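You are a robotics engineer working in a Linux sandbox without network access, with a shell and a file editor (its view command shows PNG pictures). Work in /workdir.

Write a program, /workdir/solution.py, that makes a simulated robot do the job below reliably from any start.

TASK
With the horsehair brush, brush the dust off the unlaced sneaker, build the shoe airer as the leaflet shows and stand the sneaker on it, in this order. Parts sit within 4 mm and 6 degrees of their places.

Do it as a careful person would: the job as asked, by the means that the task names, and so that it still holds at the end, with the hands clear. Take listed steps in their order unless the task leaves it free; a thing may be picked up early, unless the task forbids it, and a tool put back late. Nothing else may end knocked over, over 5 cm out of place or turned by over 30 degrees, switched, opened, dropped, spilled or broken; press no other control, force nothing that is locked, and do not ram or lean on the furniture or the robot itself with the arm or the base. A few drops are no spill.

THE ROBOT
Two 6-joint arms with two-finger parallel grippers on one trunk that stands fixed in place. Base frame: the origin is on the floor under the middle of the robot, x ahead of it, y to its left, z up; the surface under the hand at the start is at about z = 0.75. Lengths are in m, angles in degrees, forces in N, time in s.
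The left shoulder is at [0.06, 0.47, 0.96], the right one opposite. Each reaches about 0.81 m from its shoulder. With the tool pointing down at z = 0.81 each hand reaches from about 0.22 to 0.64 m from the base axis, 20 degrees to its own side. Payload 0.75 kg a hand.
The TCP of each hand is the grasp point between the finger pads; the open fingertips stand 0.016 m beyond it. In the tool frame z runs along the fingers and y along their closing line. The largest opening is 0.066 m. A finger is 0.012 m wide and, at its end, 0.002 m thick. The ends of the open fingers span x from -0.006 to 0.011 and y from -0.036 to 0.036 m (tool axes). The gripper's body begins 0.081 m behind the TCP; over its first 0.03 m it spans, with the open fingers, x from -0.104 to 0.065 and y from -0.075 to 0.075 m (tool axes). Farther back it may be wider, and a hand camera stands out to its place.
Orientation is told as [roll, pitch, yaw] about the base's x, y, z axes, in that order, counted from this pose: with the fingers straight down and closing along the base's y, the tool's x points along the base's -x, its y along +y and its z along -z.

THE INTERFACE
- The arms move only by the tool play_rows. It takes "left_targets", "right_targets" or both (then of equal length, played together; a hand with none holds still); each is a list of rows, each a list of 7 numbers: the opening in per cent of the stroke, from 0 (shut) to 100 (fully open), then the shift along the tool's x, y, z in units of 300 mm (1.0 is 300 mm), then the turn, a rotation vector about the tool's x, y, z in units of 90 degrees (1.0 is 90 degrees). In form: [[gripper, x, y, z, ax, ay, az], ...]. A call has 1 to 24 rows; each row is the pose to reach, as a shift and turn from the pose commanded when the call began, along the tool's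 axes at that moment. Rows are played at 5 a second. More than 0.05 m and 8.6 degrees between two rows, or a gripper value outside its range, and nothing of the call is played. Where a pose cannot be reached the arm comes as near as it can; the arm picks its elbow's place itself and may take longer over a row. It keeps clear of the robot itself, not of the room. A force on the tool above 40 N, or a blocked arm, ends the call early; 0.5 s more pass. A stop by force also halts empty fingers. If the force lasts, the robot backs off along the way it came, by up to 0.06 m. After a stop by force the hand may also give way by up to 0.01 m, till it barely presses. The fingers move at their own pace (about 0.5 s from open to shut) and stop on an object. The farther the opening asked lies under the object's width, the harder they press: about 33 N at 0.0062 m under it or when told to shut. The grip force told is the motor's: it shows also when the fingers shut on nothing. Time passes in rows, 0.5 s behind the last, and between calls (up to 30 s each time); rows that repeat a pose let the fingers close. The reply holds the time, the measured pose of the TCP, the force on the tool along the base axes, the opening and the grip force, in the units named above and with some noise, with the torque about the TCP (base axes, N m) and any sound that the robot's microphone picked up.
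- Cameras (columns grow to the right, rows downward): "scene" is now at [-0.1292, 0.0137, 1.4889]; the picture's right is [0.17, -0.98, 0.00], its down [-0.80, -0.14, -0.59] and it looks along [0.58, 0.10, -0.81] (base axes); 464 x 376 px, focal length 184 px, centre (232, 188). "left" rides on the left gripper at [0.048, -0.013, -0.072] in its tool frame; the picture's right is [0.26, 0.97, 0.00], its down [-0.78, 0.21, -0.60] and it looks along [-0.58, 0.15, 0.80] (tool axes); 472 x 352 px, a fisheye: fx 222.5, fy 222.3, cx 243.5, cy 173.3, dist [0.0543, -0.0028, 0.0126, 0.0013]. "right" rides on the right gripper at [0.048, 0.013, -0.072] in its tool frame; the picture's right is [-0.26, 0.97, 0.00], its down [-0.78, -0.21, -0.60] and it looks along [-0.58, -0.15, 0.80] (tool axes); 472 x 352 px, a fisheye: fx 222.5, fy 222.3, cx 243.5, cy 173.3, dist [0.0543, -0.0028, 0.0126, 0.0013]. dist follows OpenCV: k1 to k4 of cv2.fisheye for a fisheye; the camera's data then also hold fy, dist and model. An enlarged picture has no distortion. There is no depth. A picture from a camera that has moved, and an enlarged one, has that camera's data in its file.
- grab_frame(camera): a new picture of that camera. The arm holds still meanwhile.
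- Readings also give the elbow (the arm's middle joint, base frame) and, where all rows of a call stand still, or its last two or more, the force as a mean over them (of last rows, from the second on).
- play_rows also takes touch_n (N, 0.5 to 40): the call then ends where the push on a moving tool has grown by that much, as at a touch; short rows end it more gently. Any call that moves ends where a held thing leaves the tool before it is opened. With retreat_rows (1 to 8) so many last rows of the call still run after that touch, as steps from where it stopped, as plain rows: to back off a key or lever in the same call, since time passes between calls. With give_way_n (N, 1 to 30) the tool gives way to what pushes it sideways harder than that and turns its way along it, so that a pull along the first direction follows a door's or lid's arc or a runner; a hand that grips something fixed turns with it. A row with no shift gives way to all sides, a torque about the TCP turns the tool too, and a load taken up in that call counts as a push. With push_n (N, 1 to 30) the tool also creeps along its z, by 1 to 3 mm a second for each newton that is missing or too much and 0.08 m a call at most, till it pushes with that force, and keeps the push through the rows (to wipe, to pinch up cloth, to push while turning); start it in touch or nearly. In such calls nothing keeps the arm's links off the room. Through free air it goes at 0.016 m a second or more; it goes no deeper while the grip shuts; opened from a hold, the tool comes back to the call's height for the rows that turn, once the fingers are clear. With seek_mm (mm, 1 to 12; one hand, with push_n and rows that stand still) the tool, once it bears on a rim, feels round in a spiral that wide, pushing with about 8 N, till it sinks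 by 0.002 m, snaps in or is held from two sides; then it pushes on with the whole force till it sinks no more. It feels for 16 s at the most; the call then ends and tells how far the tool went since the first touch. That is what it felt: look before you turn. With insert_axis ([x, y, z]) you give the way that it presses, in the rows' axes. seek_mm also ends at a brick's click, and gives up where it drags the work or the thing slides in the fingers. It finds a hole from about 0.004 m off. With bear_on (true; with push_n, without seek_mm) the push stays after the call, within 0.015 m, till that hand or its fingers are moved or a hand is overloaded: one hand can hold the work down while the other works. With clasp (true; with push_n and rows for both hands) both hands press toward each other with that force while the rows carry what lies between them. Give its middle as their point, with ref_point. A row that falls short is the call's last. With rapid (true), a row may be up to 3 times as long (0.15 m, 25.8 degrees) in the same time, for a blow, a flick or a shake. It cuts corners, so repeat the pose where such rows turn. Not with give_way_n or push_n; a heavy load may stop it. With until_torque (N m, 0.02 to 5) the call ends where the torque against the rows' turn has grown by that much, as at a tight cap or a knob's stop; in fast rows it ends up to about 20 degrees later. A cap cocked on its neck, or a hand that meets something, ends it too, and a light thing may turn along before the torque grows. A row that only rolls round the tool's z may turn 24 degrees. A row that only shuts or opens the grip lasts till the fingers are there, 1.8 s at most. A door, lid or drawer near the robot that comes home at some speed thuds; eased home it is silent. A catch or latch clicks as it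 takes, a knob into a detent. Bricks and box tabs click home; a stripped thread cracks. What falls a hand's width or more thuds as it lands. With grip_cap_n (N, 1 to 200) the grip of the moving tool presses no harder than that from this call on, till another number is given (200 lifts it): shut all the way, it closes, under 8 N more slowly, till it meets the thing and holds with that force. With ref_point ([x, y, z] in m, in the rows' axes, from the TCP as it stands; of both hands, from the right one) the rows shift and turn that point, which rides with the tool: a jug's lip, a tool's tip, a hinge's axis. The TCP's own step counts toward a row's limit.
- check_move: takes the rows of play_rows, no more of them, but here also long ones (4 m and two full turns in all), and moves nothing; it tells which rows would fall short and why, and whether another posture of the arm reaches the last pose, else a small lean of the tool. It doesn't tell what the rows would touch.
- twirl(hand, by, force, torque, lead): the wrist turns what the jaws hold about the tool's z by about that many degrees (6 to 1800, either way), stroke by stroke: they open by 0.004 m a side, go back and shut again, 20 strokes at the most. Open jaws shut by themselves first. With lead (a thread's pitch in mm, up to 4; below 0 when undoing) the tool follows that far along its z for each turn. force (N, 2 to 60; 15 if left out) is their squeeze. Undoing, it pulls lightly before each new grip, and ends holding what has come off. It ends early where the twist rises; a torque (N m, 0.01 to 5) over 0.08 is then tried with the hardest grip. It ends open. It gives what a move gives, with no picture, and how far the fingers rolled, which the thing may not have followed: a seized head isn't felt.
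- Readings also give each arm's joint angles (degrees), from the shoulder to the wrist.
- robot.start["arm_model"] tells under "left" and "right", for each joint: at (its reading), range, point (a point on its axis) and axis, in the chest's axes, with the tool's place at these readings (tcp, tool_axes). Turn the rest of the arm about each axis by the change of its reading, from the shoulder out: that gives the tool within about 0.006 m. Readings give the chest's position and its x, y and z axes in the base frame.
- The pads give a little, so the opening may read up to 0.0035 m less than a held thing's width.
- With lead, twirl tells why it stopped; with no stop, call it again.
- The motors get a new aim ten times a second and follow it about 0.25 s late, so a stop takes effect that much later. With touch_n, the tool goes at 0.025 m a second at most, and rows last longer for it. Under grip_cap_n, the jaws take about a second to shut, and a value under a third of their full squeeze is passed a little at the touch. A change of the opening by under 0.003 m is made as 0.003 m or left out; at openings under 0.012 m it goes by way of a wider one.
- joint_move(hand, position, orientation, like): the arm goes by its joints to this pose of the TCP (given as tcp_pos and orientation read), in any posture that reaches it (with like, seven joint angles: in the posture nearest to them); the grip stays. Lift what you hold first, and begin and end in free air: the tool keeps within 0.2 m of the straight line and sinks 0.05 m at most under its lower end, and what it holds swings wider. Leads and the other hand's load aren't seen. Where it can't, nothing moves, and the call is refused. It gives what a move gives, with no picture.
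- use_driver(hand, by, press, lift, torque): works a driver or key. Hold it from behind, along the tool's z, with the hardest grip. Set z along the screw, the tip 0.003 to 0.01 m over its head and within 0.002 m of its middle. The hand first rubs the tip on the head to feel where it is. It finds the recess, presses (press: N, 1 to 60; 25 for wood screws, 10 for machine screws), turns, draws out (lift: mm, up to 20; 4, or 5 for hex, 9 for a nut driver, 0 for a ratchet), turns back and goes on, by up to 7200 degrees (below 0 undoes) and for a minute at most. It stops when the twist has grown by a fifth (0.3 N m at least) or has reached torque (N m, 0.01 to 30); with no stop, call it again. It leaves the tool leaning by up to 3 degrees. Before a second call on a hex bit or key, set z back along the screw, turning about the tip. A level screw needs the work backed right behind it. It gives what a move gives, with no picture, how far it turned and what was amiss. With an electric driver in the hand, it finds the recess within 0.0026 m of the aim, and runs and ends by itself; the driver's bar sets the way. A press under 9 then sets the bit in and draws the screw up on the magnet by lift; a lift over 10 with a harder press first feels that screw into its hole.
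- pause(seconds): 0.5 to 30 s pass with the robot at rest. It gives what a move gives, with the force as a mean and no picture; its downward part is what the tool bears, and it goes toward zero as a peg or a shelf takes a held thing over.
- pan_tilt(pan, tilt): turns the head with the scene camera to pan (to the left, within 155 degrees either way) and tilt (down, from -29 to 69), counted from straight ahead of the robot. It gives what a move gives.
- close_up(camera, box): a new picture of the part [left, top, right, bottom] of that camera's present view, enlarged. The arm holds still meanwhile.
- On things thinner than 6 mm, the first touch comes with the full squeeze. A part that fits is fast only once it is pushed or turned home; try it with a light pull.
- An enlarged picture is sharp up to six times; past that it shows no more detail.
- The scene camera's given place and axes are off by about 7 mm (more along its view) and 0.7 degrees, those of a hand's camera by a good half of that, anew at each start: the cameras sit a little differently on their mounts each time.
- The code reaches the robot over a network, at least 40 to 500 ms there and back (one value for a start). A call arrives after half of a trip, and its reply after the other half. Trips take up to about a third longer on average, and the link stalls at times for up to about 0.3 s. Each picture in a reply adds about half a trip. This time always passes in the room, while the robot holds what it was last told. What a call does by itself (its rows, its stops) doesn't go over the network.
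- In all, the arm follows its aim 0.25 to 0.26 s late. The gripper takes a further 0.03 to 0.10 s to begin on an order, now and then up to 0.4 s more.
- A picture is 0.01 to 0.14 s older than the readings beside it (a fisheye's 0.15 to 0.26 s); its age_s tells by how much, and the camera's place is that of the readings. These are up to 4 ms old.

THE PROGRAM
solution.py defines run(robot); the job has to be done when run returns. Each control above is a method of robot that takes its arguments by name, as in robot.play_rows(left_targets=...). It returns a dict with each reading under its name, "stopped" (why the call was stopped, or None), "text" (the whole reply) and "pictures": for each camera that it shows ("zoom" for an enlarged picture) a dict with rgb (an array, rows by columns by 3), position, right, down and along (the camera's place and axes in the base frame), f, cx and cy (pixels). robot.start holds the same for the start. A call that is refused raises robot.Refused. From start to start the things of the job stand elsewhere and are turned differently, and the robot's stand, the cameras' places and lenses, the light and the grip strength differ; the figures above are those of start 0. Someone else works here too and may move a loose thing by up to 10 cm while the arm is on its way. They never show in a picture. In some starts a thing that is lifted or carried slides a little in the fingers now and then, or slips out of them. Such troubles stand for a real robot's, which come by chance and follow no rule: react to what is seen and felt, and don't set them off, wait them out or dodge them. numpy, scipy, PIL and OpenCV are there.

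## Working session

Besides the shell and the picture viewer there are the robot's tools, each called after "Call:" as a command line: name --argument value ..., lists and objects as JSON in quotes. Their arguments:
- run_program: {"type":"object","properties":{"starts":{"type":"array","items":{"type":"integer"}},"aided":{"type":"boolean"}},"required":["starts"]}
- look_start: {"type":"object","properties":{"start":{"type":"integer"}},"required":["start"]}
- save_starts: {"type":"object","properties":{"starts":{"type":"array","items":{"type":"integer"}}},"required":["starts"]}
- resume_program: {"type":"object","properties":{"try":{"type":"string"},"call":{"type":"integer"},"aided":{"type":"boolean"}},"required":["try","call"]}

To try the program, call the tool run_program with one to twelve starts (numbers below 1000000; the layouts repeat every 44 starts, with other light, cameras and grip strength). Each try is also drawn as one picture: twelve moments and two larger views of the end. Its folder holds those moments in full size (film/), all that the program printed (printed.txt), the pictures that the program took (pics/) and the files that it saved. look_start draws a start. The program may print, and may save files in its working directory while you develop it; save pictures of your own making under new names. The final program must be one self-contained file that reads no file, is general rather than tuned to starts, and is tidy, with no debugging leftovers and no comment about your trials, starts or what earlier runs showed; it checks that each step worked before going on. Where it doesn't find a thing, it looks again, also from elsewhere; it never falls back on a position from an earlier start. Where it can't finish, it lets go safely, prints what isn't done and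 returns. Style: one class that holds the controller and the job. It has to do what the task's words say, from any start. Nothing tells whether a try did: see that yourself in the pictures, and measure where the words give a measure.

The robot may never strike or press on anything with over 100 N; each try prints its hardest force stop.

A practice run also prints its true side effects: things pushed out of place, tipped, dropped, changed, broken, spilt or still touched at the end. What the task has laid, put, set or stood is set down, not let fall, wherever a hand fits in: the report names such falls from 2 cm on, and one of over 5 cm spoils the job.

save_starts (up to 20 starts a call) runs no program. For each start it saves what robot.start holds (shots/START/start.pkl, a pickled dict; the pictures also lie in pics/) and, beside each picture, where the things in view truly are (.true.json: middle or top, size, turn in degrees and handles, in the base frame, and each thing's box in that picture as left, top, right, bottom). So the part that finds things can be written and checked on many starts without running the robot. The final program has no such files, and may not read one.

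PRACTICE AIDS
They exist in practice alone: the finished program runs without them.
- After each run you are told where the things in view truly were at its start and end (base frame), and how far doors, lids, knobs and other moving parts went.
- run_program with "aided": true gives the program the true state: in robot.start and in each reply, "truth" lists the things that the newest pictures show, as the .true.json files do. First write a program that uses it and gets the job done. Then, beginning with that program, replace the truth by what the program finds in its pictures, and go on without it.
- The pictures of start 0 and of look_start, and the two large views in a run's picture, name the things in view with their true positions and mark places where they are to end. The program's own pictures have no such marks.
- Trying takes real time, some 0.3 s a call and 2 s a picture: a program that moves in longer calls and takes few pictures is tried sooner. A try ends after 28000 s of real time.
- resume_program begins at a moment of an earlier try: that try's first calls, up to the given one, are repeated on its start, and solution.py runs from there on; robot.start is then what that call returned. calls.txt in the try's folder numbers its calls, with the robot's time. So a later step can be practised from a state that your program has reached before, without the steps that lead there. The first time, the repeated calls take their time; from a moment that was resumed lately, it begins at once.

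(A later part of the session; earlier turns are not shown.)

```bash
cd /workdir; cat src/a_head.py src/b_shapes.py src/c_parts.py src/f_kinds.py
```

```text
"""Brush the dust off the unlaced sneaker, build the shoe airer, stand the sneaker on it.

The arms' readings are some millimetres and degrees off, so every grasp and every placing is
measured: shape models of the things are fitted to the edges in the scene camera's and the hand
cameras' pictures. The joints have friction, so the hands are brought to a pose by a servo on the
joint readings. Lengths are in metres, poses are 4 x 4 matrices.
"""
import bisect
import contextlib
import itertools
import math
import operator
from types import SimpleNamespace as Record

import cv2
import numpy as np
from scipy import ndimage

MM = 0.001
DEG = math.pi / 180
COST = operator.attrgetter('cost')


# ---------------------------------------------------------------- poses and frames

def turn(vector):
    """Rotation matrix of a rotation vector."""
    return cv2.Rodrigues(np.asarray(vector, float))[0]


def turn_of(matrix):
    """Rotation vector of a rotation matrix or a pose."""
    axis = (matrix[[2, 0, 1], [1, 2, 0]] - matrix[[1, 2, 0], [2, 0, 1]]) / 2
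    sine, cosine = math.hypot(*axis), (matrix[:3, :3].trace() - 1) / 2
    if sine < 1e-3 and cosine < 0:
        return cv2.Rodrigues(matrix[:3, :3])[0].ravel()
    return axis * math.atan2(sine, cosine) / max(sine, 1e-12)


def pose(place=(0, 0, 0), axes=None):
    result = np.eye(4)
    result[:3, 3] = place
    if axes is not None:
        result[:3, :3] = axes
    return result


def shift(x=0.0, y=0.0, z=0.0):
    return pose((x, y, z))


def spin(x=0.0, y=0.0, z=0.0):
    """A turn about x, then y, then z, in degrees."""
    return pose(axes=turn((0, 0, z * DEG)) @ turn((0, y * DEG, 0)) @ turn((x * DEG, 0, 0)))


def inverse(a):
    return pose(-a[:3, :3].T @ a[:3, 3], a[:3, :3].T)


def apply(a, points):
    return np.asarray(points, float) @ a[:3, :3].T + a[:3, 3]


def gap(a, b):
    """Shift and turn, along the common axes, that lead from pose a to pose b."""
    return np.r_[b[:3, 3] - a[:3, 3], turn_of(b[:3, :3] @ a[:3, :3].T)]


def moved(a, step):
    return pose(a[:3, 3] + step[:3], turn(step[3:]) @ a[:3, :3])


def nearest_axes(rows):
    """The rotation matrix nearest to three axes."""
    left, _, right = np.linalg.svd(np.array(rows, float).T)
    return left @ right


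def yaw_of(a):
    return math.atan2(a[1, 0], a[0, 0]) / DEG


def norm(vectors):
    return np.linalg.norm(vectors, axis=-1)


def unit(vectors):
    return vectors / (norm(vectors)[..., None] + 1e-12)


def frame(at=None, parent=None, shape=None, **more):
    """A node in the tree of frames: a thing, a tool or a camera. It equals only itself."""
    return Record(key=object(), at=np.eye(4) if at is None else at, parent=parent, shape=shape, **more)


def make_thing(name, *shapes, **more):
    """A loose thing: a frame with its first shape, on which its other shapes hang."""
    thing = frame(None, None, shapes[0], name=name, home=None, **more)
    thing.corners = np.vstack([shape.corners for shape in shapes])
    thing.parts = [thing] + [frame(None, thing, shape) for shape in shapes[1:]]
    return thing


def world(node):
    return node.at if node.parent is None else world(node.parent) @ node.at


def hangs_on(node, other):
    return node is not None and (node is other or hangs_on(node.parent, other))


def attach(node, parent):
    """Hang a frame on another parent and leave it where it is."""
    at = world(node)
    node.parent, node.at = parent, at if parent is None else inverse(world(parent)) @ at


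def spread(shifts, turns):
    """Doubt about a pose along its own axes, from millimetres and degrees."""
    return np.diag(np.r_[np.broadcast_to(shifts, 3) * MM, np.broadcast_to(turns, 3) * DEG])


# ---------------------------------------------------------------- shapes

BEECH, PINE, SLATE, WALNUT = (220, 176, 118), (180, 152, 108), (75, 71, 62), (88, 60, 40)


def block(x, y, z):
    """The 8 corners of a box, from its ranges in millimetres."""
    return np.array(list(itertools.product(x, y, z)), float) * MM


def wedge(low, high):
    """The 8 corners of a block between two level rectangles, each (x range, y range, z) in mm."""
    return np.array([(end[0][i], end[1][j], end[2]) for i in (0, 1) for j in (0, 1)
                     for end in (low, high)], float) * MM


def loft(low, high):
    """Blocks between two rings, each a list of stations (x, right y, left y, z) in mm."""
    rings = np.array([low, high], float) * MM
    return [np.array([ring[k + i, [0, 1 + j, 3]] for i in (0, 1) for j in (0, 1) for ring in rings])
            for k in range(len(low) - 1)]


def reach_into(planes, points):
    """How far points lie outside the nearest block (negative: inside)."""
    return (np.einsum('mfk,nk->nmf', planes[..., :3], points) - planes[..., 3]).max(2).min(1)


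def make_shape(blocks, colour=None, pitch=8 * MM, glossy=False, swell=0):
    """A union of convex blocks: their faces, and points along its edges. swell is the share by
    which it may look larger or smaller along its axes."""
    corners = np.array(blocks)
    cube = corners.reshape(-1, 2, 2, 2, 3)
    planes = []
    for axis, end in itertools.product((1, 2, 3), (0, 1)):
        face = cube.take(end, axis)
        normal = unit(np.cross(face[:, 1, 1] - face[:, 0, 0], face[:, 1, 0] - face[:, 0, 1]))
        middle = face.mean((1, 2))
        normal *= np.sign(((middle - corners.mean(1)) * normal).sum(1))[:, None]
        planes.append(np.c_[normal, (normal * middle).sum(1)])
    planes, points, tangents = np.stack(planes, 1), [], []
    for axis in (1, 2, 3):
        for a, b in zip(cube.take(0, axis).reshape(-1, 3), cube.take(1, axis).reshape(-1, 3)):
            count = round(norm(b - a) / pitch)
            points += [a + (b - a) * (k + 0.5) / count for k in range(count)]
            tangents += [unit(b - a)] * count
    points, tangents = np.array(points), np.array(tangents)
    across = unit(np.cross(tangents, (0.31, 0.52, 0.83)))
    filled = sum(reach_into(planes, points + 0.1 * MM * (
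        math.cos(a) * across + math.sin(a) * np.cross(tangents, across))) < 0
        for a in np.arange(12) * math.pi / 6)
    keep = np.flatnonzero(filled % 6)
    keep = keep[np.sort(np.unique(np.round(points[keep] / MM, 1), axis=0, return_index=True)[1])]
    corners = corners.reshape(-1, 3)
    return Record(planes=planes, points=points[keep], tangents=tangents[keep], pitch=pitch,
                  corners=corners, bounds=np.stack([corners.min(0), corners.max(0)]),
                  colour=colour, glossy=glossy, swell=swell)


def distance(a, b, enough):
    """How far two things are apart (negative: they overlap), but no more than is enough."""
    between = inverse(world(a)) @ world(b)
    for one, other, at in ((a, b, between), (b, a, inverse(between))):
        low, high = one.shape.bounds + np.array([[-1], [1]]) * max(enough, 0)
        corners = apply(at, other.shape.corners)
        if (corners.max(0) < low).any() or (corners.min(0) > high).any():
            break
        points = apply(at, other.shape.points)
        near = points[((points > low) & (points < high)).all(1)]
        if len(near):
            enough = min(enough, reach_into(one.shape.planes, near).min())
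    return enough


def bounds_of(things):
    """The lowest and the highest corner of each thing's box along the base's axes."""
    corners = [apply(world(thing), thing.shape.corners) for thing in things]
    return np.array([points.min(0) for points in corners]), np.array([points.max(0) for points in corners])


def overlap(a, b):
    """Whether the core of one thing lies in another."""
    core = 0.7 * a.shape.points + 0.3 * a.shape.corners.mean(0)
    return reach_into(b.shape.planes, apply(inverse(world(b)) @ world(a), core[::3])).min() < 0


def misplaced(thing, goal):
    """How far a thing's corners are from where they should be, along each of the goal's axes."""
    corners = thing.shape.corners
    return np.abs(apply(inverse(goal) @ world(thing), corners) - corners).max(0)


def foot_blocks():
    blocks = [block((-75, 75), (-135, 135), (0, 4))]
    for x, s in itertools.product((-58, 58), (-1, 1)):
        blocks += [block((x + s * 4.7, x + s * 8.5), (-130, 130), (4, 18)),
                   block((x - 4.7, x + 4.7), (s * 125.9, s * 130), (4, 18))]
    return blocks + [block((-49.5, 49.5), (s * 129.3, s * 132.7), (4, 12.4)) for s in (-1, 1)]


def side_blocks():
    """A side stands along y with its low end at +y: seven teeth with six notches between them."""
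    cuts = [124.8] + [y + s * 8.25 for y, _ in NOTCHES for s in (1, -1)] + [-124.8]
    blocks = []
    for k, (high, low) in enumerate(zip(cuts, cuts[1:])):
        corners = block((-4, 4), (low, high), (0, NOTCHES[k // 2][1] if k % 2 else 1))
        if k % 2 == 0:
            corners[1::2, 2] = 60.5 * MM - 0.138 * corners[1::2, 1]
        blocks.append(corners)
    return blocks


def sneaker_shapes():
    """Sole, upper, collar with tongue, eyelets and the dark inside; the toe points along x."""
    tread, welt, waist, top = SNEAKER_RINGS
    collar = loft([(-127, 0, 10, 92), (-120, 0, 23, 88), (-108, 18, 33, 80), (-87, 28, 39, 75),
                   (-55, 33, 40, 80), (-32, 36, 39, 93), (-18, 37, 40, 99)],
                  [(-127, 0, 11, 103), (-113, 0, 23, 105), (-106, 17, 32, 93), (-85, 25, 39, 81),
                   (-58, 30, 43, 88), (-37, 31, 44, 105), (-19, 33, 42, 109)])
    tongue = loft([(-26, -29, 33, 98), (-20, -30, 30, 105)], [(-42, -25, 25, 124), (-40, -23, 24, 123)])
    eyelets = [block((x - 3.2, x + 3.2), (s * y - 2.6, s * y + 2.6), (z - 2, z + 2.5)) for s in (1, -1)
               for x, y, z in ((51, 22, 67), (35, 29, 72), (18, 34, 78), (3, 38, 86), (-13, 41, 96))]
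    inside = loft(*(top[1:6] * (1, 0.8, 0.8, 1) + (0, 0, 0, z) for z in (-3, 2)))
    return [make_shape(blocks, colour, 2.5 * MM, swell=0.01) for blocks, colour in (
        (loft(tread, welt), (230, 215, 192)),
        (loft(welt, waist) + loft(waist, top), (195, 184, 158)),
        (collar + [b * (1, -1, 1) for b in collar] + tongue, (93, 97, 100)),
        (eyelets, (40, 40, 42)), (inside, (32, 35, 38)))]


# Level cuts through the sneaker from its tread to its collar, as stations from heel to toe.
SNEAKER_RINGS = np.array([
    [(-134, -10, 11, 6), (-127, -24, 25, 4), (-110, -36, 37, 1), (-86, -39, 40, 1),
     (-55, -40, 38, 1), (-20, -43, 38, 2), (15, -49, 47, 1), (50, -53, 54, 1),
     (80, -48, 52, 3), (107, -32, 41, 7), (122, -14, 28, 12), (131, -2, 13, 15)],
    [(-132, -8, 8, 30), (-125, -23, 23, 31), (-110, -34, 35, 31), (-86, -37, 38, 30),
     (-55, -37, 36, 30), (-20, -40, 36, 27), (15, -47, 44, 22), (50, -50, 51, 19),
     (80, -45, 49, 21), (106, -31, 42, 25), (122, -15, 28, 28), (130, 0, 13, 29)],
    [(-133, -9, 9, 60), (-126, -23, 22, 60), (-110, -35, 33, 60), (-86, -40, 37, 58),
     (-55, -44, 39, 54), (-20, -48, 42, 55), (15, -49, 46, 51), (50, -49, 49, 46),
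     (80, -42, 47, 44), (105, -28, 36, 41), (118, -11, 24, 39), (126, 0, 14, 37)],
    [(-132, -7, 7, 87), (-124, -18, 18, 90), (-108, -28, 29, 82), (-86, -34, 34, 74),
     (-55, -39, 38, 80), (-20, -40, 39, 99), (15, -35, 33, 81), (50, -22, 21, 69),
     (78, -17, 19, 62), (101, -11, 16, 58), (114, -3, 12, 50), (123, 2, 8, 44)]])
NOTCHES = [(110 - 44 * k, 34.3 + 6.07 * k) for k in range(6)]  # y and floor height on a side, mm
SLOT_X, SLOT_FLOOR = 58 * MM, 4 * MM
BOARD_THICKNESS = 6 * MM

FOOT = make_shape(foot_blocks(), SLATE, 3 * MM)
SIDE = make_shape(side_blocks(), BEECH, 2 * MM)
# The bars are 15 mm wide; in some lights their rounded edges show a little inside of that.
SLAT = make_shape([block((-71.8, 71.8), (-7.3, 7.3), (0, 14.85))], BEECH, 2 * MM, swell=(0, 0.04, 0))
HEEL_STOP = make_shape([block((-71.8, 71.8), (-7.3, 7.3), (0, 41.85))], WALNUT, 2 * MM,
                       glossy=True, swell=(0, 0.04, 0))
BOARD = make_shape([block((-117.5, 117.5), (-405, 405), (-6, 0))], PINE, 5 * MM)
CLEATS = make_shape([block((x + s * 5.2, x + s * 12.4), (y - 11.7, y + 11.7), (0, 12))
                     for x in (-50, 50) for y in (205, 345) for s in (-1, 1)], BEECH, 2 * MM)
BRUSH = [make_shape([block((-53.2, 53.2), (-19.5, 19.5), (23.5, 41.6))], (190, 123, 52), 3 * MM, swell=0.01),
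         make_shape([block((-51.5, 51.5), (-17.5, 17.5), (0, 23.5))], (48, 30, 18), 3 * MM, swell=0.02)]
SNEAKER = sneaker_shapes()
# Room that the hands keep out of, seen from the board: the leaflet and the other shoe care things.
KEEP_OUT = make_shape([wedge(((-100, 100), (-840, -413), -6), ((80, 100), (-840, -413), 262)),
                       block((155, 400), (-358, -202), (-6, 145)),
                       block((132, 160), (-330, -226), (-6, 105)),
                       block((135, 600), (-900, -530), (-6, 250)),
                       block((480, 700), (-530, 500), (-6, 250))], pitch=15 * MM)
PLATFORM = make_shape([block((-300, 178), (-600, 600), (770, 842))], pitch=20 * MM)
TABLE = make_shape([block((-200, 1200), (-1000, 1000), (700, 750))], (148, 99, 74), 0.2)

FINGERS = [make_shape([wedge(((-0.9, 9.4), (0.3 * s, 1.4 * s), 17.9), ((-18, 19), (4.8 * s, 23.9 * s), -32)),
                       wedge(((-18, 19), (4.8 * s, 23.9 * s), -32), ((-26.4, 22), (7.3 * s, 20 * s), -55))],
                      (45, 45, 45), 1.5 * MM) for s in (1, -1)]
KNUCKLES = [make_shape([wedge(((-8, 22), (5 * s, 24 * s), -33), ((-20, 30), (6 * s, 27 * s), -48)),
                        block((-20, 30), (6 * s, 27 * s), (-82, -48))]) for s in (1, -1)]
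PALM = make_shape([block((-30, 30), (-75, 75), (-112, -74)),
                   block((-104, -30), (-25, 25), (-135, -83)),
                   block((-32, 32), (-32, 32), (-225, -112))])
CAMERA_POD = make_shape([block((30, 65), (-24, 24), (-92, -66))])
FOREARM = make_shape([block((-20, 130), (-40, 40), (-35, 35)),
                      block((130, 330), (-25, 25), (-25, 25))], pitch=20 * MM)


# ---------------------------------------------------------------- how the things are found and held

TABLE_TOP, BOARD_TOP = 0.75, 0.756
FINGERTIP = shift(4.2 * MM, 0, 17.9 * MM)


def leaning(shape, height, angles):
    """A thing rolled onto an edge, as a slanting hand takes or leaves it; each pose with a cost."""
    poses = [shift(z=height * MM) @ spin(x=angle) @ shift(z=-height * MM) for angle in angles]
    return [((angle / 10) ** 2, shift(z=-apply(at, shape.corners)[:, 2].min()) @ at)
            for angle, at in zip(angles, poses)]


def grasps_along(site, offsets, tilts, leans, flips=(0, 0)):
    """Tool poses that close across a site's x axis with the fingertips at it. Each has a cost;
    flips gives that of having the hand's camera behind the fingers and ahead of them."""
    return [Record(key=object(), leans=leans, cost=abs(offset) / 40 + (tilt / 25) ** 2 + flips[flip],
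                   at=site @ shift(offset * MM, 0, 5 * MM * math.sin(abs(tilt) * DEG))
                   @ spin(y=tilt) @ spin(z=180 * flip) @ DOWN @ inverse(FINGERTIP))
            for offset, tilt, flip in itertools.product(offsets, tilts, (0, 1))]


def pinches(side, x, tilts, cost=0):
    """Grasps of the wall beside the sneaker's ankle, on its right (-1) or its left side (1)."""
    wall = shift(x * MM, side * 38 * MM, 60 * MM) @ spin(x=8.5 * side, z=8.5 * side)
    return grasps_along(wall, [0], tilts, leaning(SNEAKER[0], 76, np.arange(0, 29, 7) * -side),
                        (cost + 1 - side, cost + 1 + side))


# A search goes by grain and yaws; sharpness is the share of the edges that a good fit meets. The
# fingers are open by gape round a thing, within widths on it, and reach down its sides by depth.
# play: how it may shift in them. slack: how far from its place it may end.
FIXTURE_KIND = dict(sharpness=0.9, grain=4 * MM, yaws=range(-45, 46, 5))
PART_KIND = dict(play=spread([1.5, 0.2, 1], [0.5, 2, 0.4]), slack=4 * MM)
SIDE_KIND = dict(PART_KIND, sharpness=0.85, grain=3 * MM, yaws=range(0, 360, 4),
                 gape=26 * MM, widths=(4 * MM, 13 * MM), depth=35 * MM,
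                 grasps=grasps_along(shift(z=34 * MM) @ spin(z=90), (-15, 0), range(-30, 31, 10),
                                     leaning(SIDE, 0, [0])))
SLAT_KIND = dict(PART_KIND, sharpness=0.92, grain=2 * MM, yaws=range(0, 180, 4),
                 gape=27 * MM, widths=(11 * MM, 20 * MM), depth=12 * MM,
                 grasps=grasps_along(shift(z=3.5 * MM), range(-26, 27, 13), range(-40, 41, 10),
                                     leaning(SLAT, 9, (0, -10, 10, -20, 20))))
HEEL_STOP_KIND = dict(SLAT_KIND, sharpness=0.85, gape=38 * MM, depth=22 * MM,
                      grasps=grasps_along(shift(z=20 * MM), range(-26, 27, 13), range(-40, 41, 10),
                                          leaning(HEEL_STOP, 28, (0, -15, 15, -24, 24, -30, 30))))
BRUSH_LEANS = leaning(BRUSH[1], 32, (0, -8, 8, -16, 16, -22, 22))
# For brushing it is held at the end that works, where a push has no leverage on the grip. Its
# other end is on the camera's side.
BRUSHING_GRASPS = [grasp for grasp in grasps_along(shift(z=18 * MM), (-38, 38), (-10, 0, 10), BRUSH_LEANS)
                   if grasp.at[0, 0] * grasp.at[0, 3] < 0]
BRUSH_KIND = dict(PART_KIND, sharpness=0.75, grain=3 * MM, yaws=range(0, 180, 8), slack=8 * MM,
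                  gape=58 * MM, widths=(34 * MM, 45 * MM), depth=24 * MM,
                  grasps=grasps_along(shift(z=18 * MM), range(-24, 25, 12), range(-50, 51, 10),
                                      BRUSH_LEANS))
PINCHES = {side: pinches(side, -66, [-10]) for side in (-1, 1)}
SNEAKER_KIND = dict(PART_KIND, sharpness=0.58, grain=4 * MM, yaws=range(0, 360, 8), slack=9 * MM,
                    gape=36 * MM, widths=(4 * MM, 21 * MM), depth=32 * MM,
                    grasps=sum((PINCHES[side] + pinches(side, -82, (0, 10, 20), 3) for side in (-1, 1)), []),
                    play=spread([1.5, 0.3, 1.2], [3, 3, 2]))


# ---------------------------------------------------------------- places

def tipped(y, z, angle):
    """A side with its high end tipped down, from that end's shift in millimetres."""
    return shift(0, (y - 124.8) * MM, z * MM) @ spin(x=angle) @ shift(y=124.8 * MM)


# The ways into a place, as poses seen from it. A side is hardly shorter than its slot: one end
# goes in first and slides up to the slot's end, then the other end comes down.
LAY_DOWN = [shift(z=12 * MM), shift(z=-4 * MM)]
BACK_IN = [shift(x * MM, 0, z * MM) for x, z in ((7, 14), (4, 3), (1, -3))]
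DROP_IN = [shift(z=z * MM) for z in (21, 14, 14, -2.5)]
SLIDE_IN = [tipped(*step) for step in ((5, 23, 3), (5, 17, 3), (5, 7, 3), (-2, 7, 3), (-2, 7, 3),
                                       (-2, 7, 3), (-2, 6, 0), (0, -2.5, 0))]


def make_place(at, parent, entry=LAY_DOWN, cost=0):
    return frame(at, parent, entry=entry, cost=cost)


def fits_between(thing, width):
    return thing.widths[0] < width < thing.widths[1]


def sits(thing, places, share=1):
    return any(misplaced(thing, world(place)).max() < share * thing.slack for place in places)


# ---------------------------------------------------------------- the dusty part of the sneaker

def upper_at(along, up):
    """Points on the sneaker's upper. along counts the stations from the heel by the right side
    round the toe; up is 0 at the sole, 1 at half height, 2 at the top and 3 on the middle line."""
    rings = SNEAKER_RINGS[1:] * MM
    loop = np.concatenate([rings[..., [0, 1, 3]], rings[:, ::-1, [0, 2, 3]]], 1)
    grid = np.concatenate([loop, (loop[-1:] + loop[-1:, ::-1]) / 2 + (0, 0, 2 * MM)])
    return np.stack([ndimage.map_coordinates(grid[..., k], np.broadcast_arrays(up, along), order=1,
                                             mode='grid-wrap') for k in range(3)], -1)


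def make_patch(side, along, up):
    """A part of the upper: a zigzag of lengthwise strokes up it and down again, its axes (along,
    up and out), and spots to watch."""
    along = np.array(along) if side < 0 else 23 - np.array(along[::-1])
    u, v = along.mean(), np.mean(up)
    ahead = unit(upper_at(u + 0.7, v) - upper_at(u - 0.7, v))
    out = unit(np.cross(ahead, upper_at(u, v + 0.45) - upper_at(u, v - 0.45)))
    heights = np.interp(range(12), (0, 5.5, 11), (*up, up[0]))
    shares = np.linspace(-0.1, 1.1, 8)
    return Record(key=object(), side=side, gain=0, points=upper_at(np.tile(along, 6), heights),
                  axes=np.array([ahead, np.cross(out, ahead), out]).T,
                  spots=upper_at(along[0] + shares * np.ptp(along), up[0] + shares[:, None] * np.ptp(up)))


def make_patches():
    """Two rows of patches from heel to toe on either side. All of the heel goes with the right."""
    low, high = (0.3, 0.85), (1.3, 1.8)
    heel = [make_patch(-1, along, up) for along in ((-2.3, -0.9), (-0.1, 1.3)) for up in (low, high)]
    return heel + [make_patch(side, along, up) for side in (-1, 1) for along, up in (
        ((2.1, 3.1), low), ((2.1, 3.1), high), ((3.75, 4.55), low), ((3.75, 4.55), high),
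        ((5.2, 6.0), low), ((6.65, 7.4), low), ((8.05, 8.9), (0.35, 1.0)), ((9.45, 10.5), (0.45, 1.3)),
        ((5.1, 5.8), (1.3, 1.75)), ((6.25, 6.95), (1.3, 1.7)), ((7.3, 8.05), (1.4, 1.75)),
        ((8.2, 9.3), (1.85, 2.5)))]


def brush_poses(patch, end):
    """Poses of the brush across a patch's strokes, with a corner at one end of its bristles at the
    origin and the rest slanting away. Strokes along the brush would turn it in the fingers."""
    for roll in (-23, 23):
        at = pose(axes=patch.axes) @ spin(roll, 19 * end, 90 * end)
        corner = min(BRUSH[1].corners, key=lambda corner: apply(at, corner) @ patch.axes[:, 2])
        yield at @ shift(*-corner)
```

```bash
cd /workdir; cat src/d_fit.py src/e_arm.py
```

```text
# ---------------------------------------------------------------- pictures and model fitting

HUES = np.float32([[0.5, 3, 1.5], [0.5, -3, 1.5], [0.5, 0, -3]])  # weighs hue over brightness


def make_view(picture, camera, own=()):
    """A picture with its lens, its camera's frame, its gradients and things only it shows."""
    rgb = np.asarray(picture['rgb'], np.float32)
    soft = cv2.GaussianBlur(rgb, (0, 0), 0.7)
    return Record(camera=camera, own=list(own), rgb=rgb, f=picture['f'], dist=picture.get('dist'),
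                  focal=np.array([picture['f'], picture.get('fy', picture['f'])]),
                  centre=np.array([picture['cx'], picture['cy']]) - 0.5,
                  slopes=[cv2.Sobel(soft, -1, k, 1 - k, ksize=3, scale=1 / 8) for k in (1, 0)],
                  level=cv2.GaussianBlur(rgb.mean(2), (0, 0), 2) + 25)


def camera_pose(picture):
    return pose(picture['position'], nearest_axes([picture[k] for k in ('right', 'down', 'along')]))


def project(view, points):
    """Pixels of points in the base frame, and whether the picture covers them."""
    local = apply(inverse(world(view.camera)), points)
    radius = norm(local[..., :2]) + 1e-12
    angle = np.arctan2(radius, local[..., 2])
    if view.dist is None:
        out = np.tan(np.minimum(angle, 1.3))
    else:
        out = angle * np.polyval([*view.dist[::-1], 1], np.minimum(angle, 1.3) ** 2)
    pixels = local[..., :2] * (out / radius)[..., None] * view.focal + view.centre
    size = np.array(view.rgb.shape[1::-1])
    return pixels, (angle < 1.08) & ((pixels > 2) & (pixels < size - 3)).all(-1)


def sample(image, pixels):
    return cv2.remap(image, pixels.astype(np.float32), None, cv2.INTER_LINEAR,
                     borderMode=cv2.BORDER_REPLICATE)


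def cast(origin, rays, things):
    """Distance, index of the thing and face normal where each ray first meets a thing."""
    depth, index = np.full(len(rays), np.inf), np.full(len(rays), -1)
    normals = np.zeros((len(rays), 3))
    for k, thing in enumerate(things):
        at, planes = world(thing), thing.shape.planes
        start, ways = apply(inverse(at), origin), rays @ at[:3, :3]
        ends = (thing.shape.bounds - start)[:, None] / (ways + 1e-12)
        near = np.flatnonzero(ends.min(0).max(1) < np.minimum(ends.max(0).min(1), depth))
        rate = (ways[near] @ planes[..., :3].reshape(-1, 3).T).reshape(len(near), len(planes), 6)
        rate[rate == 0] = 1e-12
        length = (planes[..., 3] - planes[..., :3] @ start) / rate
        entry = np.where(rate < 0, length, -np.inf)
        first = entry.max(2)
        leave = np.where(rate > 0, length, np.inf).min(2)
        first[(first > leave) | (first < 0)] = np.inf
        rows, best = np.arange(len(near)), first.argmin(1)
        face = planes[best, entry[rows, best].argmax(1), :3]
        hit = first[rows, best] < depth[near]
        depth[near[hit]], index[near[hit]] = first[rows, best][hit], k
        normals[near[hit]] = face[hit] @ at[:3, :3].T
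    return depth, index, normals


def tones(things, index, normals):
    """The colours to expect where rays have met things; not a number where that isn't known."""
    colours = np.array([thing.shape.colour or (np.nan,) * 3 for thing in things] + [(np.nan,) * 3])
    return colours[index] * (0.7 + 0.3 * normals[..., 2:])


def visible_edges(view, things, wanted):
    """The edge points of the wanted things that a view shows, with the contrast to expect."""
    eye, things = world(view.camera)[:3, 3], things + view.own
    ranks = np.array([wanted.index(thing) if thing in wanted else -1 for thing in things] + [-1])
    found = [np.zeros((0, 10))]
    for thing, rank in zip(things, ranks):
        if rank >= 0:
            at, shape = world(thing), thing.shape
            points, tangents = apply(at, shape.points), shape.tangents @ at[:3, :3].T
            spacing = shape.pitch * view.f * norm(np.cross(unit(points - eye), tangents))
            share = np.minimum(1, spacing / norm(points - eye) / 5)
            keep = project(view, points)[1] & (np.arange(len(points)) * 0.618034 % 1 < share)
            swell = (shape.points * shape.swell) @ at[:3, :3].T
            found.append(np.c_[points, tangents, swell, np.full(len(points), rank)][keep])
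    points, tangents, swell, owner = np.split(np.vstack(found), [3, 6, 9], axis=1)
    owner = owner[:, 0].astype(int)
    away = norm(points - eye)
    aside = unit(np.cross(points - eye, tangents)) * (away / view.f)[:, None]
    depth, index, normals = (a.reshape(2, len(points), *a.shape[1:]) for a in cast(
        eye, unit(np.vstack([points - 1.3 * aside, points + 1.3 * aside]) - eye), things))
    tone = tones(things, index, normals)
    flat = (index[0] == index[1]) & ((normals[0] * normals[1]).sum(1) > 0.9)
    side, rows = (ranks[index[1]] == owner).astype(int), np.arange(len(points))
    keep = (depth.min(0) > away * (1 - 6 / view.f) - MM) & (ranks[index[side, rows]] == owner) & ~flat
    contrast = (tone[1] - tone[0]) / (tone.mean((0, 2))[:, None] + 25)
    # A shadow can turn a somewhat brighter ground into a darker one: there only the hue counts.
    ratio, grey = tone[side, rows].sum(1) / tone[1 - side, rows].sum(1), unit(tone.sum(0))
    shaded = (index[0] != index[1]) & (normals[1 - side, rows, 2] > 0.98) & (abs(ratio - 0.75) < 0.25)
    contrast = np.nan_to_num(contrast - grey * (shaded * (contrast * grey).sum(1))[:, None])
    return Record(points=points[keep], tangents=tangents[keep], aside=aside[keep],
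                  owner=owner[keep], contrast=contrast[keep], side=side[keep],
                  tone=tone[side, rows][keep], swell=swell[keep])


def edge_peaks(view, pixels, normals, contrast, glossy, span):
    """Offsets and strengths of the four best colour steps across each model edge. At a glossy
    thing the step may also go the other way."""
    offsets = np.arange(-span, span + 1.0)
    line = pixels[:, None] + offsets[:, None] * normals[:, None]
    along = normals[:, None, ::-1] * (1, -1)
    slope = sum(sample(image, line + k * along) * normals[:, axis, None, None]
                for axis, image in enumerate(view.slopes) for k in (-1.5, 0, 1.5)) / 3
    signed = (norm(contrast) > 0.2)[:, None]
    answer = np.where(signed, (slope * unit(contrast)[:, None]).sum(2), norm(slope))
    answer[glossy] = np.maximum(answer, 0.7 * norm(slope))[glossy]
    before, here, after = answer[:, :-2], answer[:, 1:-1], answer[:, 2:]
    strength = np.maximum(here, 0) / sample(view.level, line)[:, 1:-1]
    strength *= (here >= before) & (here > after)
    place = offsets[1:-1] + (after - before) / (2 * np.maximum(2 * here - before - after, 1e-6))
    best = np.argsort(-strength * np.exp(-(offsets[1:-1] / span) ** 2), axis=1)[:, :4]
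    strength = np.take_along_axis(strength, best, 1)
    expected = np.where(signed, 0.03 + 0.04 * norm(contrast)[:, None], 0.06)
    return (np.take_along_axis(place, best, 1).clip(-span, span),
            strength ** 2 / (strength ** 2 + expected ** 2), signed[:, 0])


def linearise(views, things, wanted, free, doubt):
    """Edge offsets in all views, and how they change with the free frames' parameters and with
    the size of each wanted thing."""
    parts = []
    for view in views:
        edges = visible_edges(view, things, wanted)
        if not len(edges.points):
            continue
        pixels = project(view, edges.points)[0]
        rate = np.stack([project(view, edges.points + 1e-5 * axis)[0] - pixels
                         for axis in np.eye(3)], 2) / 1e-5
        normals = unit(np.einsum('nik,nk->ni', rate, edges.tangents))[:, ::-1] * (1, -1)
        pull = np.einsum('ni,nik->nk', normals, rate)
        sign = np.sign((pull * edges.aside).sum(1))[:, None]
        normals, pull = normals * sign, pull * sign
        columns = []
        for node, scale in free:
            at = world(node)
            moves = np.array([hangs_on(thing, node) for thing in wanted], float)[edges.owner]
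            moves -= hangs_on(view.camera, node)
            lever = np.cross(edges.points - at[:3, 3], pull)
            columns.append(np.c_[pull @ at[:3, :3], lever @ at[:3, :3]] @ scale * moves[:, None])
        columns.append((pull * edges.swell).sum(1)[:, None] * np.eye(len(wanted))[edges.owner])
        slope = np.hstack(columns)
        span = int(np.clip(2.5 * doubt * np.percentile(norm(slope), 90), 5, 60))
        glossy = np.array([thing.shape.glossy for thing in wanted])[edges.owner]
        peaks = edge_peaks(view, pixels, normals, edges.contrast, glossy, span)
        parts.append((slope, *peaks, edges.owner))
    return [np.concatenate(column) for column in zip(*parts)]


def fit(views, things, wanted, free, tries=1):
    """Move the free frames, each given as (frame, spread), till the models meet the pictures.

    Several guesses are drawn from the spreads and annealed side by side. The result tells for
    each wanted thing how many clear edge points it should show and how many of them were met, and
    what doubt is left.
    """
    homes = [node.at for node, _ in free]
    cuts = np.cumsum([scale.shape[1] for _, scale in free])
    state = np.zeros(cuts[-1])
    result = Record(met=np.zeros(len(wanted)), count=np.zeros(len(wanted)), support=0)
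    for doubt, count in ((1.0, tries), (0.1, 1), (0.0, 1)):
        measured = linearise(views, things, wanted, free, doubt)
        if not measured:
            return result
        slope, places, strengths, signed, owner = measured
        slope = slope[:, slope.any(0) | (np.arange(slope.shape[1]) < cuts[-1])]
        state = np.pad(state[:cuts[-1]], (0, slope.shape[1] - cuts[-1]))
        identity, weight = np.eye(len(state)), np.where(signed, 0.3, 0.15)
        steps = np.random.default_rng(0).normal(size=(count, len(state)))
        steps[0] = 0
        widest = np.clip(doubt * np.median(norm(slope)) * (0.3 if count > 1 else 0.7), 1.2, 8)
        for width in np.geomspace(widest, 0.8, 10 if doubt else 5):
            errors = places - (steps @ slope.T)[..., None]
            belief = strengths * np.exp(-0.5 * (errors / width) ** 2)
            total = belief.sum(2) + 0.1
            normal = (slope.T * (weight * (1 - 0.1 / total))[:, None]) @ slope / width ** 2
            force = (weight * (belief * errors).sum(2) / total) @ slope / width ** 2
            steps += np.linalg.solve(normal + identity, (force - state - steps)[..., None])[..., 0]
        scores = np.log(total / 0.1) @ weight - 0.5 * norm(state + steps) ** 2
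        best = scores.argmax()
        state += steps[best]
        for (node, scale), home, part in zip(free, homes, np.split(state, cuts)):
            node.at = home @ moved(np.eye(4), scale @ part)
    met = (strengths * (np.abs(errors[best]) < 1.3)).max(1) > 0.3
    result.met, result.count = (np.bincount(owner, a, len(wanted)) for a in (met & signed, signed))
    rates = slope[:, :2].T ** 2 * signed
    spare = 2 * rates.max()
    result.support = ((rates @ met + spare) / (rates.sum(1) + spare + 1e-9)).min()
    left = np.linalg.inv(normal[best] + identity)
    result.doubt = [scale @ left[end - scale.shape[1]:end, end - scale.shape[1]:end] @ scale.T
                    for (_, scale), end in zip(free, cuts)]
    return result


def search(view, things, thing, extent, grain, yaws, count):
    """The likeliest poses of a thing that stands within an extent of where it is put, with scores.

    The picture is mapped onto level planes. There the colours and the steps in colour that the
    model should show at its edges are compared, for each place and each turn.
    """
    home, eye = thing.at, world(view.camera)[:3, 3]
    centre, size = home[:3, 3], np.round(np.array(extent) / grain).astype(int)
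    border = round((norm(thing.shape.corners).max() + 0.04) / grain)
    cells = np.stack(np.meshgrid(*(np.arange(-n - border, n + border + 1) for n in size), [0],
                                 indexing='ij'), -1)[:, :, 0] * grain
    soft = cv2.GaussianBlur(view.rgb, (0, 0), 0.5 * grain * view.f / norm(centre - eye))
    levels = centre + np.arange(0.008, 0.14, 0.016)[:, None] * (0, 0, 1)
    planes = [np.log(sample(soft, project(view, level + cells)[0]) + 25) for level in levels]
    rays = unit(levels[0] + cells[::7, ::7].reshape(-1, 3) - eye)
    expected = np.log(tones(things, *cast(eye, rays, things)[1:]) + 25)
    light = np.nanmedian(planes[0][::7, ::7].reshape(-1, 3) - expected, axis=0)
    scores = np.zeros((len(yaws), *2 * size + 1), np.float32)
    for score, yaw in zip(scores, yaws):
        thing.at = pose(centre, spin(z=yaw)[:3, :3] @ home[:3, :3])
        edges = visible_edges(view, things, thing.parts)
        for k in np.linspace(0, len(edges.side) - 1, 80 if len(edges.side) else 0).astype(int):
            level = np.abs(levels[:, 2] - edges.points[k, 2]).argmin()
            rays = edges.points[k] + np.outer((0, 1), edges.aside[k]) - eye
            spot, beside = (eye - centre + rays * (levels[level] - eye)[2] / rays[:, 2:])[:, :2] / grain
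            starts = np.round(spot + border + np.outer((-1.5, 1.5), unit(beside - spot))).astype(int)
            seen = [planes[level][a:a + len(score), b:b + score.shape[1]] for a, b in starts]
            weights = np.float32(edges.contrast[k] / (0.04 + 0.3 * norm(edges.contrast[k]) ** 2))
            wrong = (seen[edges.side[k]] - np.float32(light + np.log(edges.tone[k] + 25))) @ HUES
            score += np.clip((seen[1] - seen[0]) @ weights, -0.5, 1) + np.maximum(1 - norm(wrong), -0.5)
    thing.at, places = home, []
    for _ in range(count):
        k, row, column = np.unravel_index(scores.argmax(), scores.shape)
        x, y = (np.array([row, column]) - size) * grain
        places.append((scores.max() / 160, pose(centre + (x, y, 0), spin(z=yaws[k])[:3, :3] @ home[:3, :3])))
        near = np.abs(np.sin((np.array(yaws) - yaws[k]) * DEG)) < 0.4
        scores[near, max(row - 8, 0):row + 9, max(column - 8, 0):column + 9] = -np.inf
    return places


# ---------------------------------------------------------------- arms

JOINTS = [0, 1, 3, 4, 5, 6]  # the model's third joint is fixed
DOWN = spin(y=180)
STROKE = 66 * MM
REACH = 0.597  # shoulder to wrist, short of a straight elbow
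FRICTION = np.array([0.12, 0.72, 0.36, 0.15, 0.22, 0.12]) * DEG  # how far a joint trails its aim
SAG = np.array([0, 3.2, 1.0, 0, 0, 0]) * DEG  # per metre of lever
# What the readings may be off by: joint offsets, bending per metre of lever, a part that changes
# with the posture, and the place of the base.
ERRORS = np.r_[np.array([1, 1, 1, 2, 2, 2]) * DEG, [1.5 * DEG] * 6,
               [1.2 * MM] * 3, [0.35 * DEG] * 3, [8 * MM] * 3]
PASSING = slice(12, 18)
WRIST_FLIP = np.array([0, 0, 0, 1, 0, 1]) * math.pi


def reading(reply, name):
    return pose(reply[name + '_tcp_pos']) @ spin(*reply[name + '_orientation']) @ DOWN


def make_arm(start, name):
    """An arm's joint axes from the robot's own description, its body and its state."""
    model = start['arm_model'][name]
    chest = pose(start['chest position'], np.array(start['chest axes']).T)
    rows = {key: np.array(model[key], float)[JOINTS] for key in ('at', 'range', 'point', 'axis')}
    tool, home = frame(reading(start, name)), rows['at'] * DEG
    mount = inverse(tool.at) @ camera_pose(start['pictures'][name])
    arm = Record(name=name, home=home, limits=rows['range'] * DEG,
                 home_tool=chest @ pose(model['tcp'], nearest_axes(model['tool_axes'])),
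                 points=apply(chest, rows['point']), axes=unit(rows['axis'] @ chest[:3, :3].T),
                 tool=tool, mount=mount, camera=frame(mount, tool), pod=frame(None, tool, CAMERA_POD),
                 fingers=[frame(None, tool, shape) for shape in FINGERS], forearm=frame(shape=FOREARM),
                 joints=home, aim=home, trail=np.zeros(6),
                 errors=np.zeros(len(ERRORS)), doubt=np.diag(ERRORS ** 2),
                 opening=STROKE, width=STROKE, held=None, hold=frame(None, tool), origin=None)
    arm.body = arm.fingers + [frame(None, *pair) for pair in zip(arm.fingers, KNUCKLES)]
    arm.body += [frame(None, tool, PALM), arm.forearm]
    return arm


def forward(arm, joints):
    """The tool's pose as the motors tell it, its Jacobian and the places of the joints."""
    axes, place, points, ways = np.eye(3), np.zeros(3), [], []
    for point, axis, angle in zip(arm.points, arm.axes, joints - arm.home):
        points.append(axes @ point + place)
        ways.append(axes @ axis)
        axes = axes @ turn(axis * angle)
        place = points[-1] - axes @ point
    tool, points, ways = pose(place, axes) @ arm.home_tool, np.array(points), np.array(ways)
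    return tool, np.vstack([np.cross(ways, tool[:3, 3] - points).T, ways.T]), points


def error_rates(jacobian):
    """How the tool's pose changes with each of the ERRORS."""
    return np.hstack([jacobian, jacobian * jacobian[2], np.eye(6), np.eye(6, 3)])


def true_forward(arm, joints):
    """The same with the errors that the pictures have shown."""
    tool, jacobian, points = forward(arm, joints + arm.errors[:6])
    return moved(tool, error_rates(jacobian)[:, 6:] @ arm.errors[6:]), jacobian, points


def solve(model, arm, target, joints):
    """Joint angles near the given ones at which a model of the arm meets the target, or None."""
    for _ in range(20):
        tool, jacobian, _ = model(arm, joints)
        error = gap(tool, target)
        if np.abs(error).max() < 2e-5:
            return joints
        step = np.linalg.solve(jacobian.T @ jacobian + 1e-6 * np.eye(6), jacobian.T @ error)
        joints = joints + step * min(1, 0.5 / np.abs(step).max())
    return None


def wrist_of(arm, tool):
    """Where the wrist is, seen from the shoulder."""
    return apply(tool @ inverse(arm.home_tool), arm.points[4]) - arm.points[1]


def stretch(arm, tool):
    """How far the wrist is from the shoulder; the readings' errors shift it a little."""
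    return norm(wrist_of(arm, tool) - arm.errors[-3:])


def within_reach(arm, tool):
    """Whether a pose may be planned for; the last millimetres are kept for corrections."""
    return stretch(arm, tool) < REACH + 3 * MM


def leeway(arm, joints):
    return np.minimum(joints - arm.limits[:, 0], arm.limits[:, 1] - joints).min()


def joints_for(arm, target):
    """The elbow-up posture for a pose of the tool, or None if it is out of reach."""
    if not 0.2 < stretch(arm, target) < REACH + 7 * MM:
        return None
    joints = arm.home.copy()
    then, now = (complex(*wrist_of(arm, tool)[:2]) for tool in (arm.home_tool, target))
    joints[0] += np.angle(now / then) * arm.axes[0, 2]
    tool, jacobian, _ = forward(arm, joints)
    joints[5] += turn_of(target @ inverse(tool)) @ jacobian[3:, 5]
    joints = solve(true_forward, arm, target, joints)
    if joints is not None and math.sin(joints[4]) < 0:
        joints = solve(true_forward, arm, target, joints * (1, 1, 1, 1, -1, 1) + WRIST_FLIP)
    if joints is None:
        return None
    joints = (joints + math.pi) % math.tau - math.pi
    return joints if leeway(arm, joints) > 3 * DEG and joints[4] > 12 * DEG else None


def effort(arm, joints):
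    """A cost for a posture: far from the present one, near a joint's limit, with a straight wrist
    or a straight elbow."""
    reach = stretch(arm, true_forward(arm, joints)[0])
    return (np.abs(joints - arm.joints).max() / 3 + max(0, 25 - leeway(arm, joints) / DEG) / 5
            + 0.7 / math.sin(joints[4]) + max(0, reach - 0.55) / 0.02)


def drawn_in(arm, target):
    """The pose moved level toward the shoulder, as far as it lies out of reach."""
    wrist = wrist_of(arm, target) - arm.errors[-3:]
    excess = norm(wrist[:2]) - math.sqrt(max(REACH ** 2 - wrist[2] ** 2, 0.05))
    return shift(*-max(excess, 0) * unit(wrist[:2])) @ target


def path_through(arm, joints, corners, pace):
    """Postures, a row apart, along straight lines through poses; None if one is out of reach."""
    path = [joints]
    for corner in corners:
        first, last = path[-1], joints_for(arm, corner)
        if last is None:
            return None
        start = true_forward(arm, first)[0]
        step, swing = gap(start, corner), np.abs(last - first).max()
        count = math.ceil(max(norm(step[:3]) / pace, norm(step[3:]) / 0.12, swing / 0.12, 1))
        for share in np.arange(1, count) / count:
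            target, guess = moved(start, step * share), first + (last - first) * share
            if swing > math.pi / 2:
                target[:3, :3] = true_forward(arm, guess)[0][:3, :3]
            path.append(solve(true_forward, arm, drawn_in(arm, target), guess))
            if path[-1] is None or np.abs(path[-1] - path[-2]).max() > 0.4:
                return None
        path.append(last)
    return path[1:]


def set_body(arm, joints, width):
    """Put the arm's frames in a posture."""
    arm.tool.at, jacobian, points = true_forward(arm, joints)
    for finger, side in zip(arm.fingers, (1, -1)):
        finger.at = shift(y=side * width / 2)
    back, across = unit(points[2] - points[4]), jacobian[3:, 2]
    arm.forearm.at = pose(points[4], nearest_axes([back, across, np.cross(back, across)]))


def set_joints(arm, told):
    """Follow a reading of the tool's pose; what was learned about the last posture fades."""
    joints = solve(forward, arm, told, arm.joints)
    keep = np.ones(len(ERRORS))
    keep[PASSING] = math.exp(-norm(joints - arm.joints) / 0.6 - 0.01)
    arm.errors *= keep
    arm.doubt = arm.doubt * np.outer(keep, keep) + np.diag(ERRORS ** 2 * (1 - keep ** 2))
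    arm.joints = joints
    set_body(arm, joints, arm.width)


def tool_rates(arm):
    """The error rates along the tool's own axes."""
    tool, jacobian, _ = true_forward(arm, arm.joints)
    return np.kron(np.eye(2), tool[:3, :3].T) @ error_rates(jacobian)


def learn(arm, doubt_left):
    """Kalman update of the arm's errors, after a fit has moved its tool frame."""
    step = gap(np.eye(4), inverse(true_forward(arm, arm.joints)[0]) @ arm.tool.at)
    rates = tool_rates(arm)
    before = rates @ arm.doubt @ rates.T
    gain = arm.doubt @ rates.T @ np.linalg.inv(before)
    arm.errors += gain @ step
    arm.doubt -= gain @ (before - doubt_left) @ gain.T


def lead(arm, joints, trail):
    """How far the motors' aim has to be ahead of the joints, for friction and weight."""
    return FRICTION * trail + SAG * forward(arm, joints)[1][2]
```

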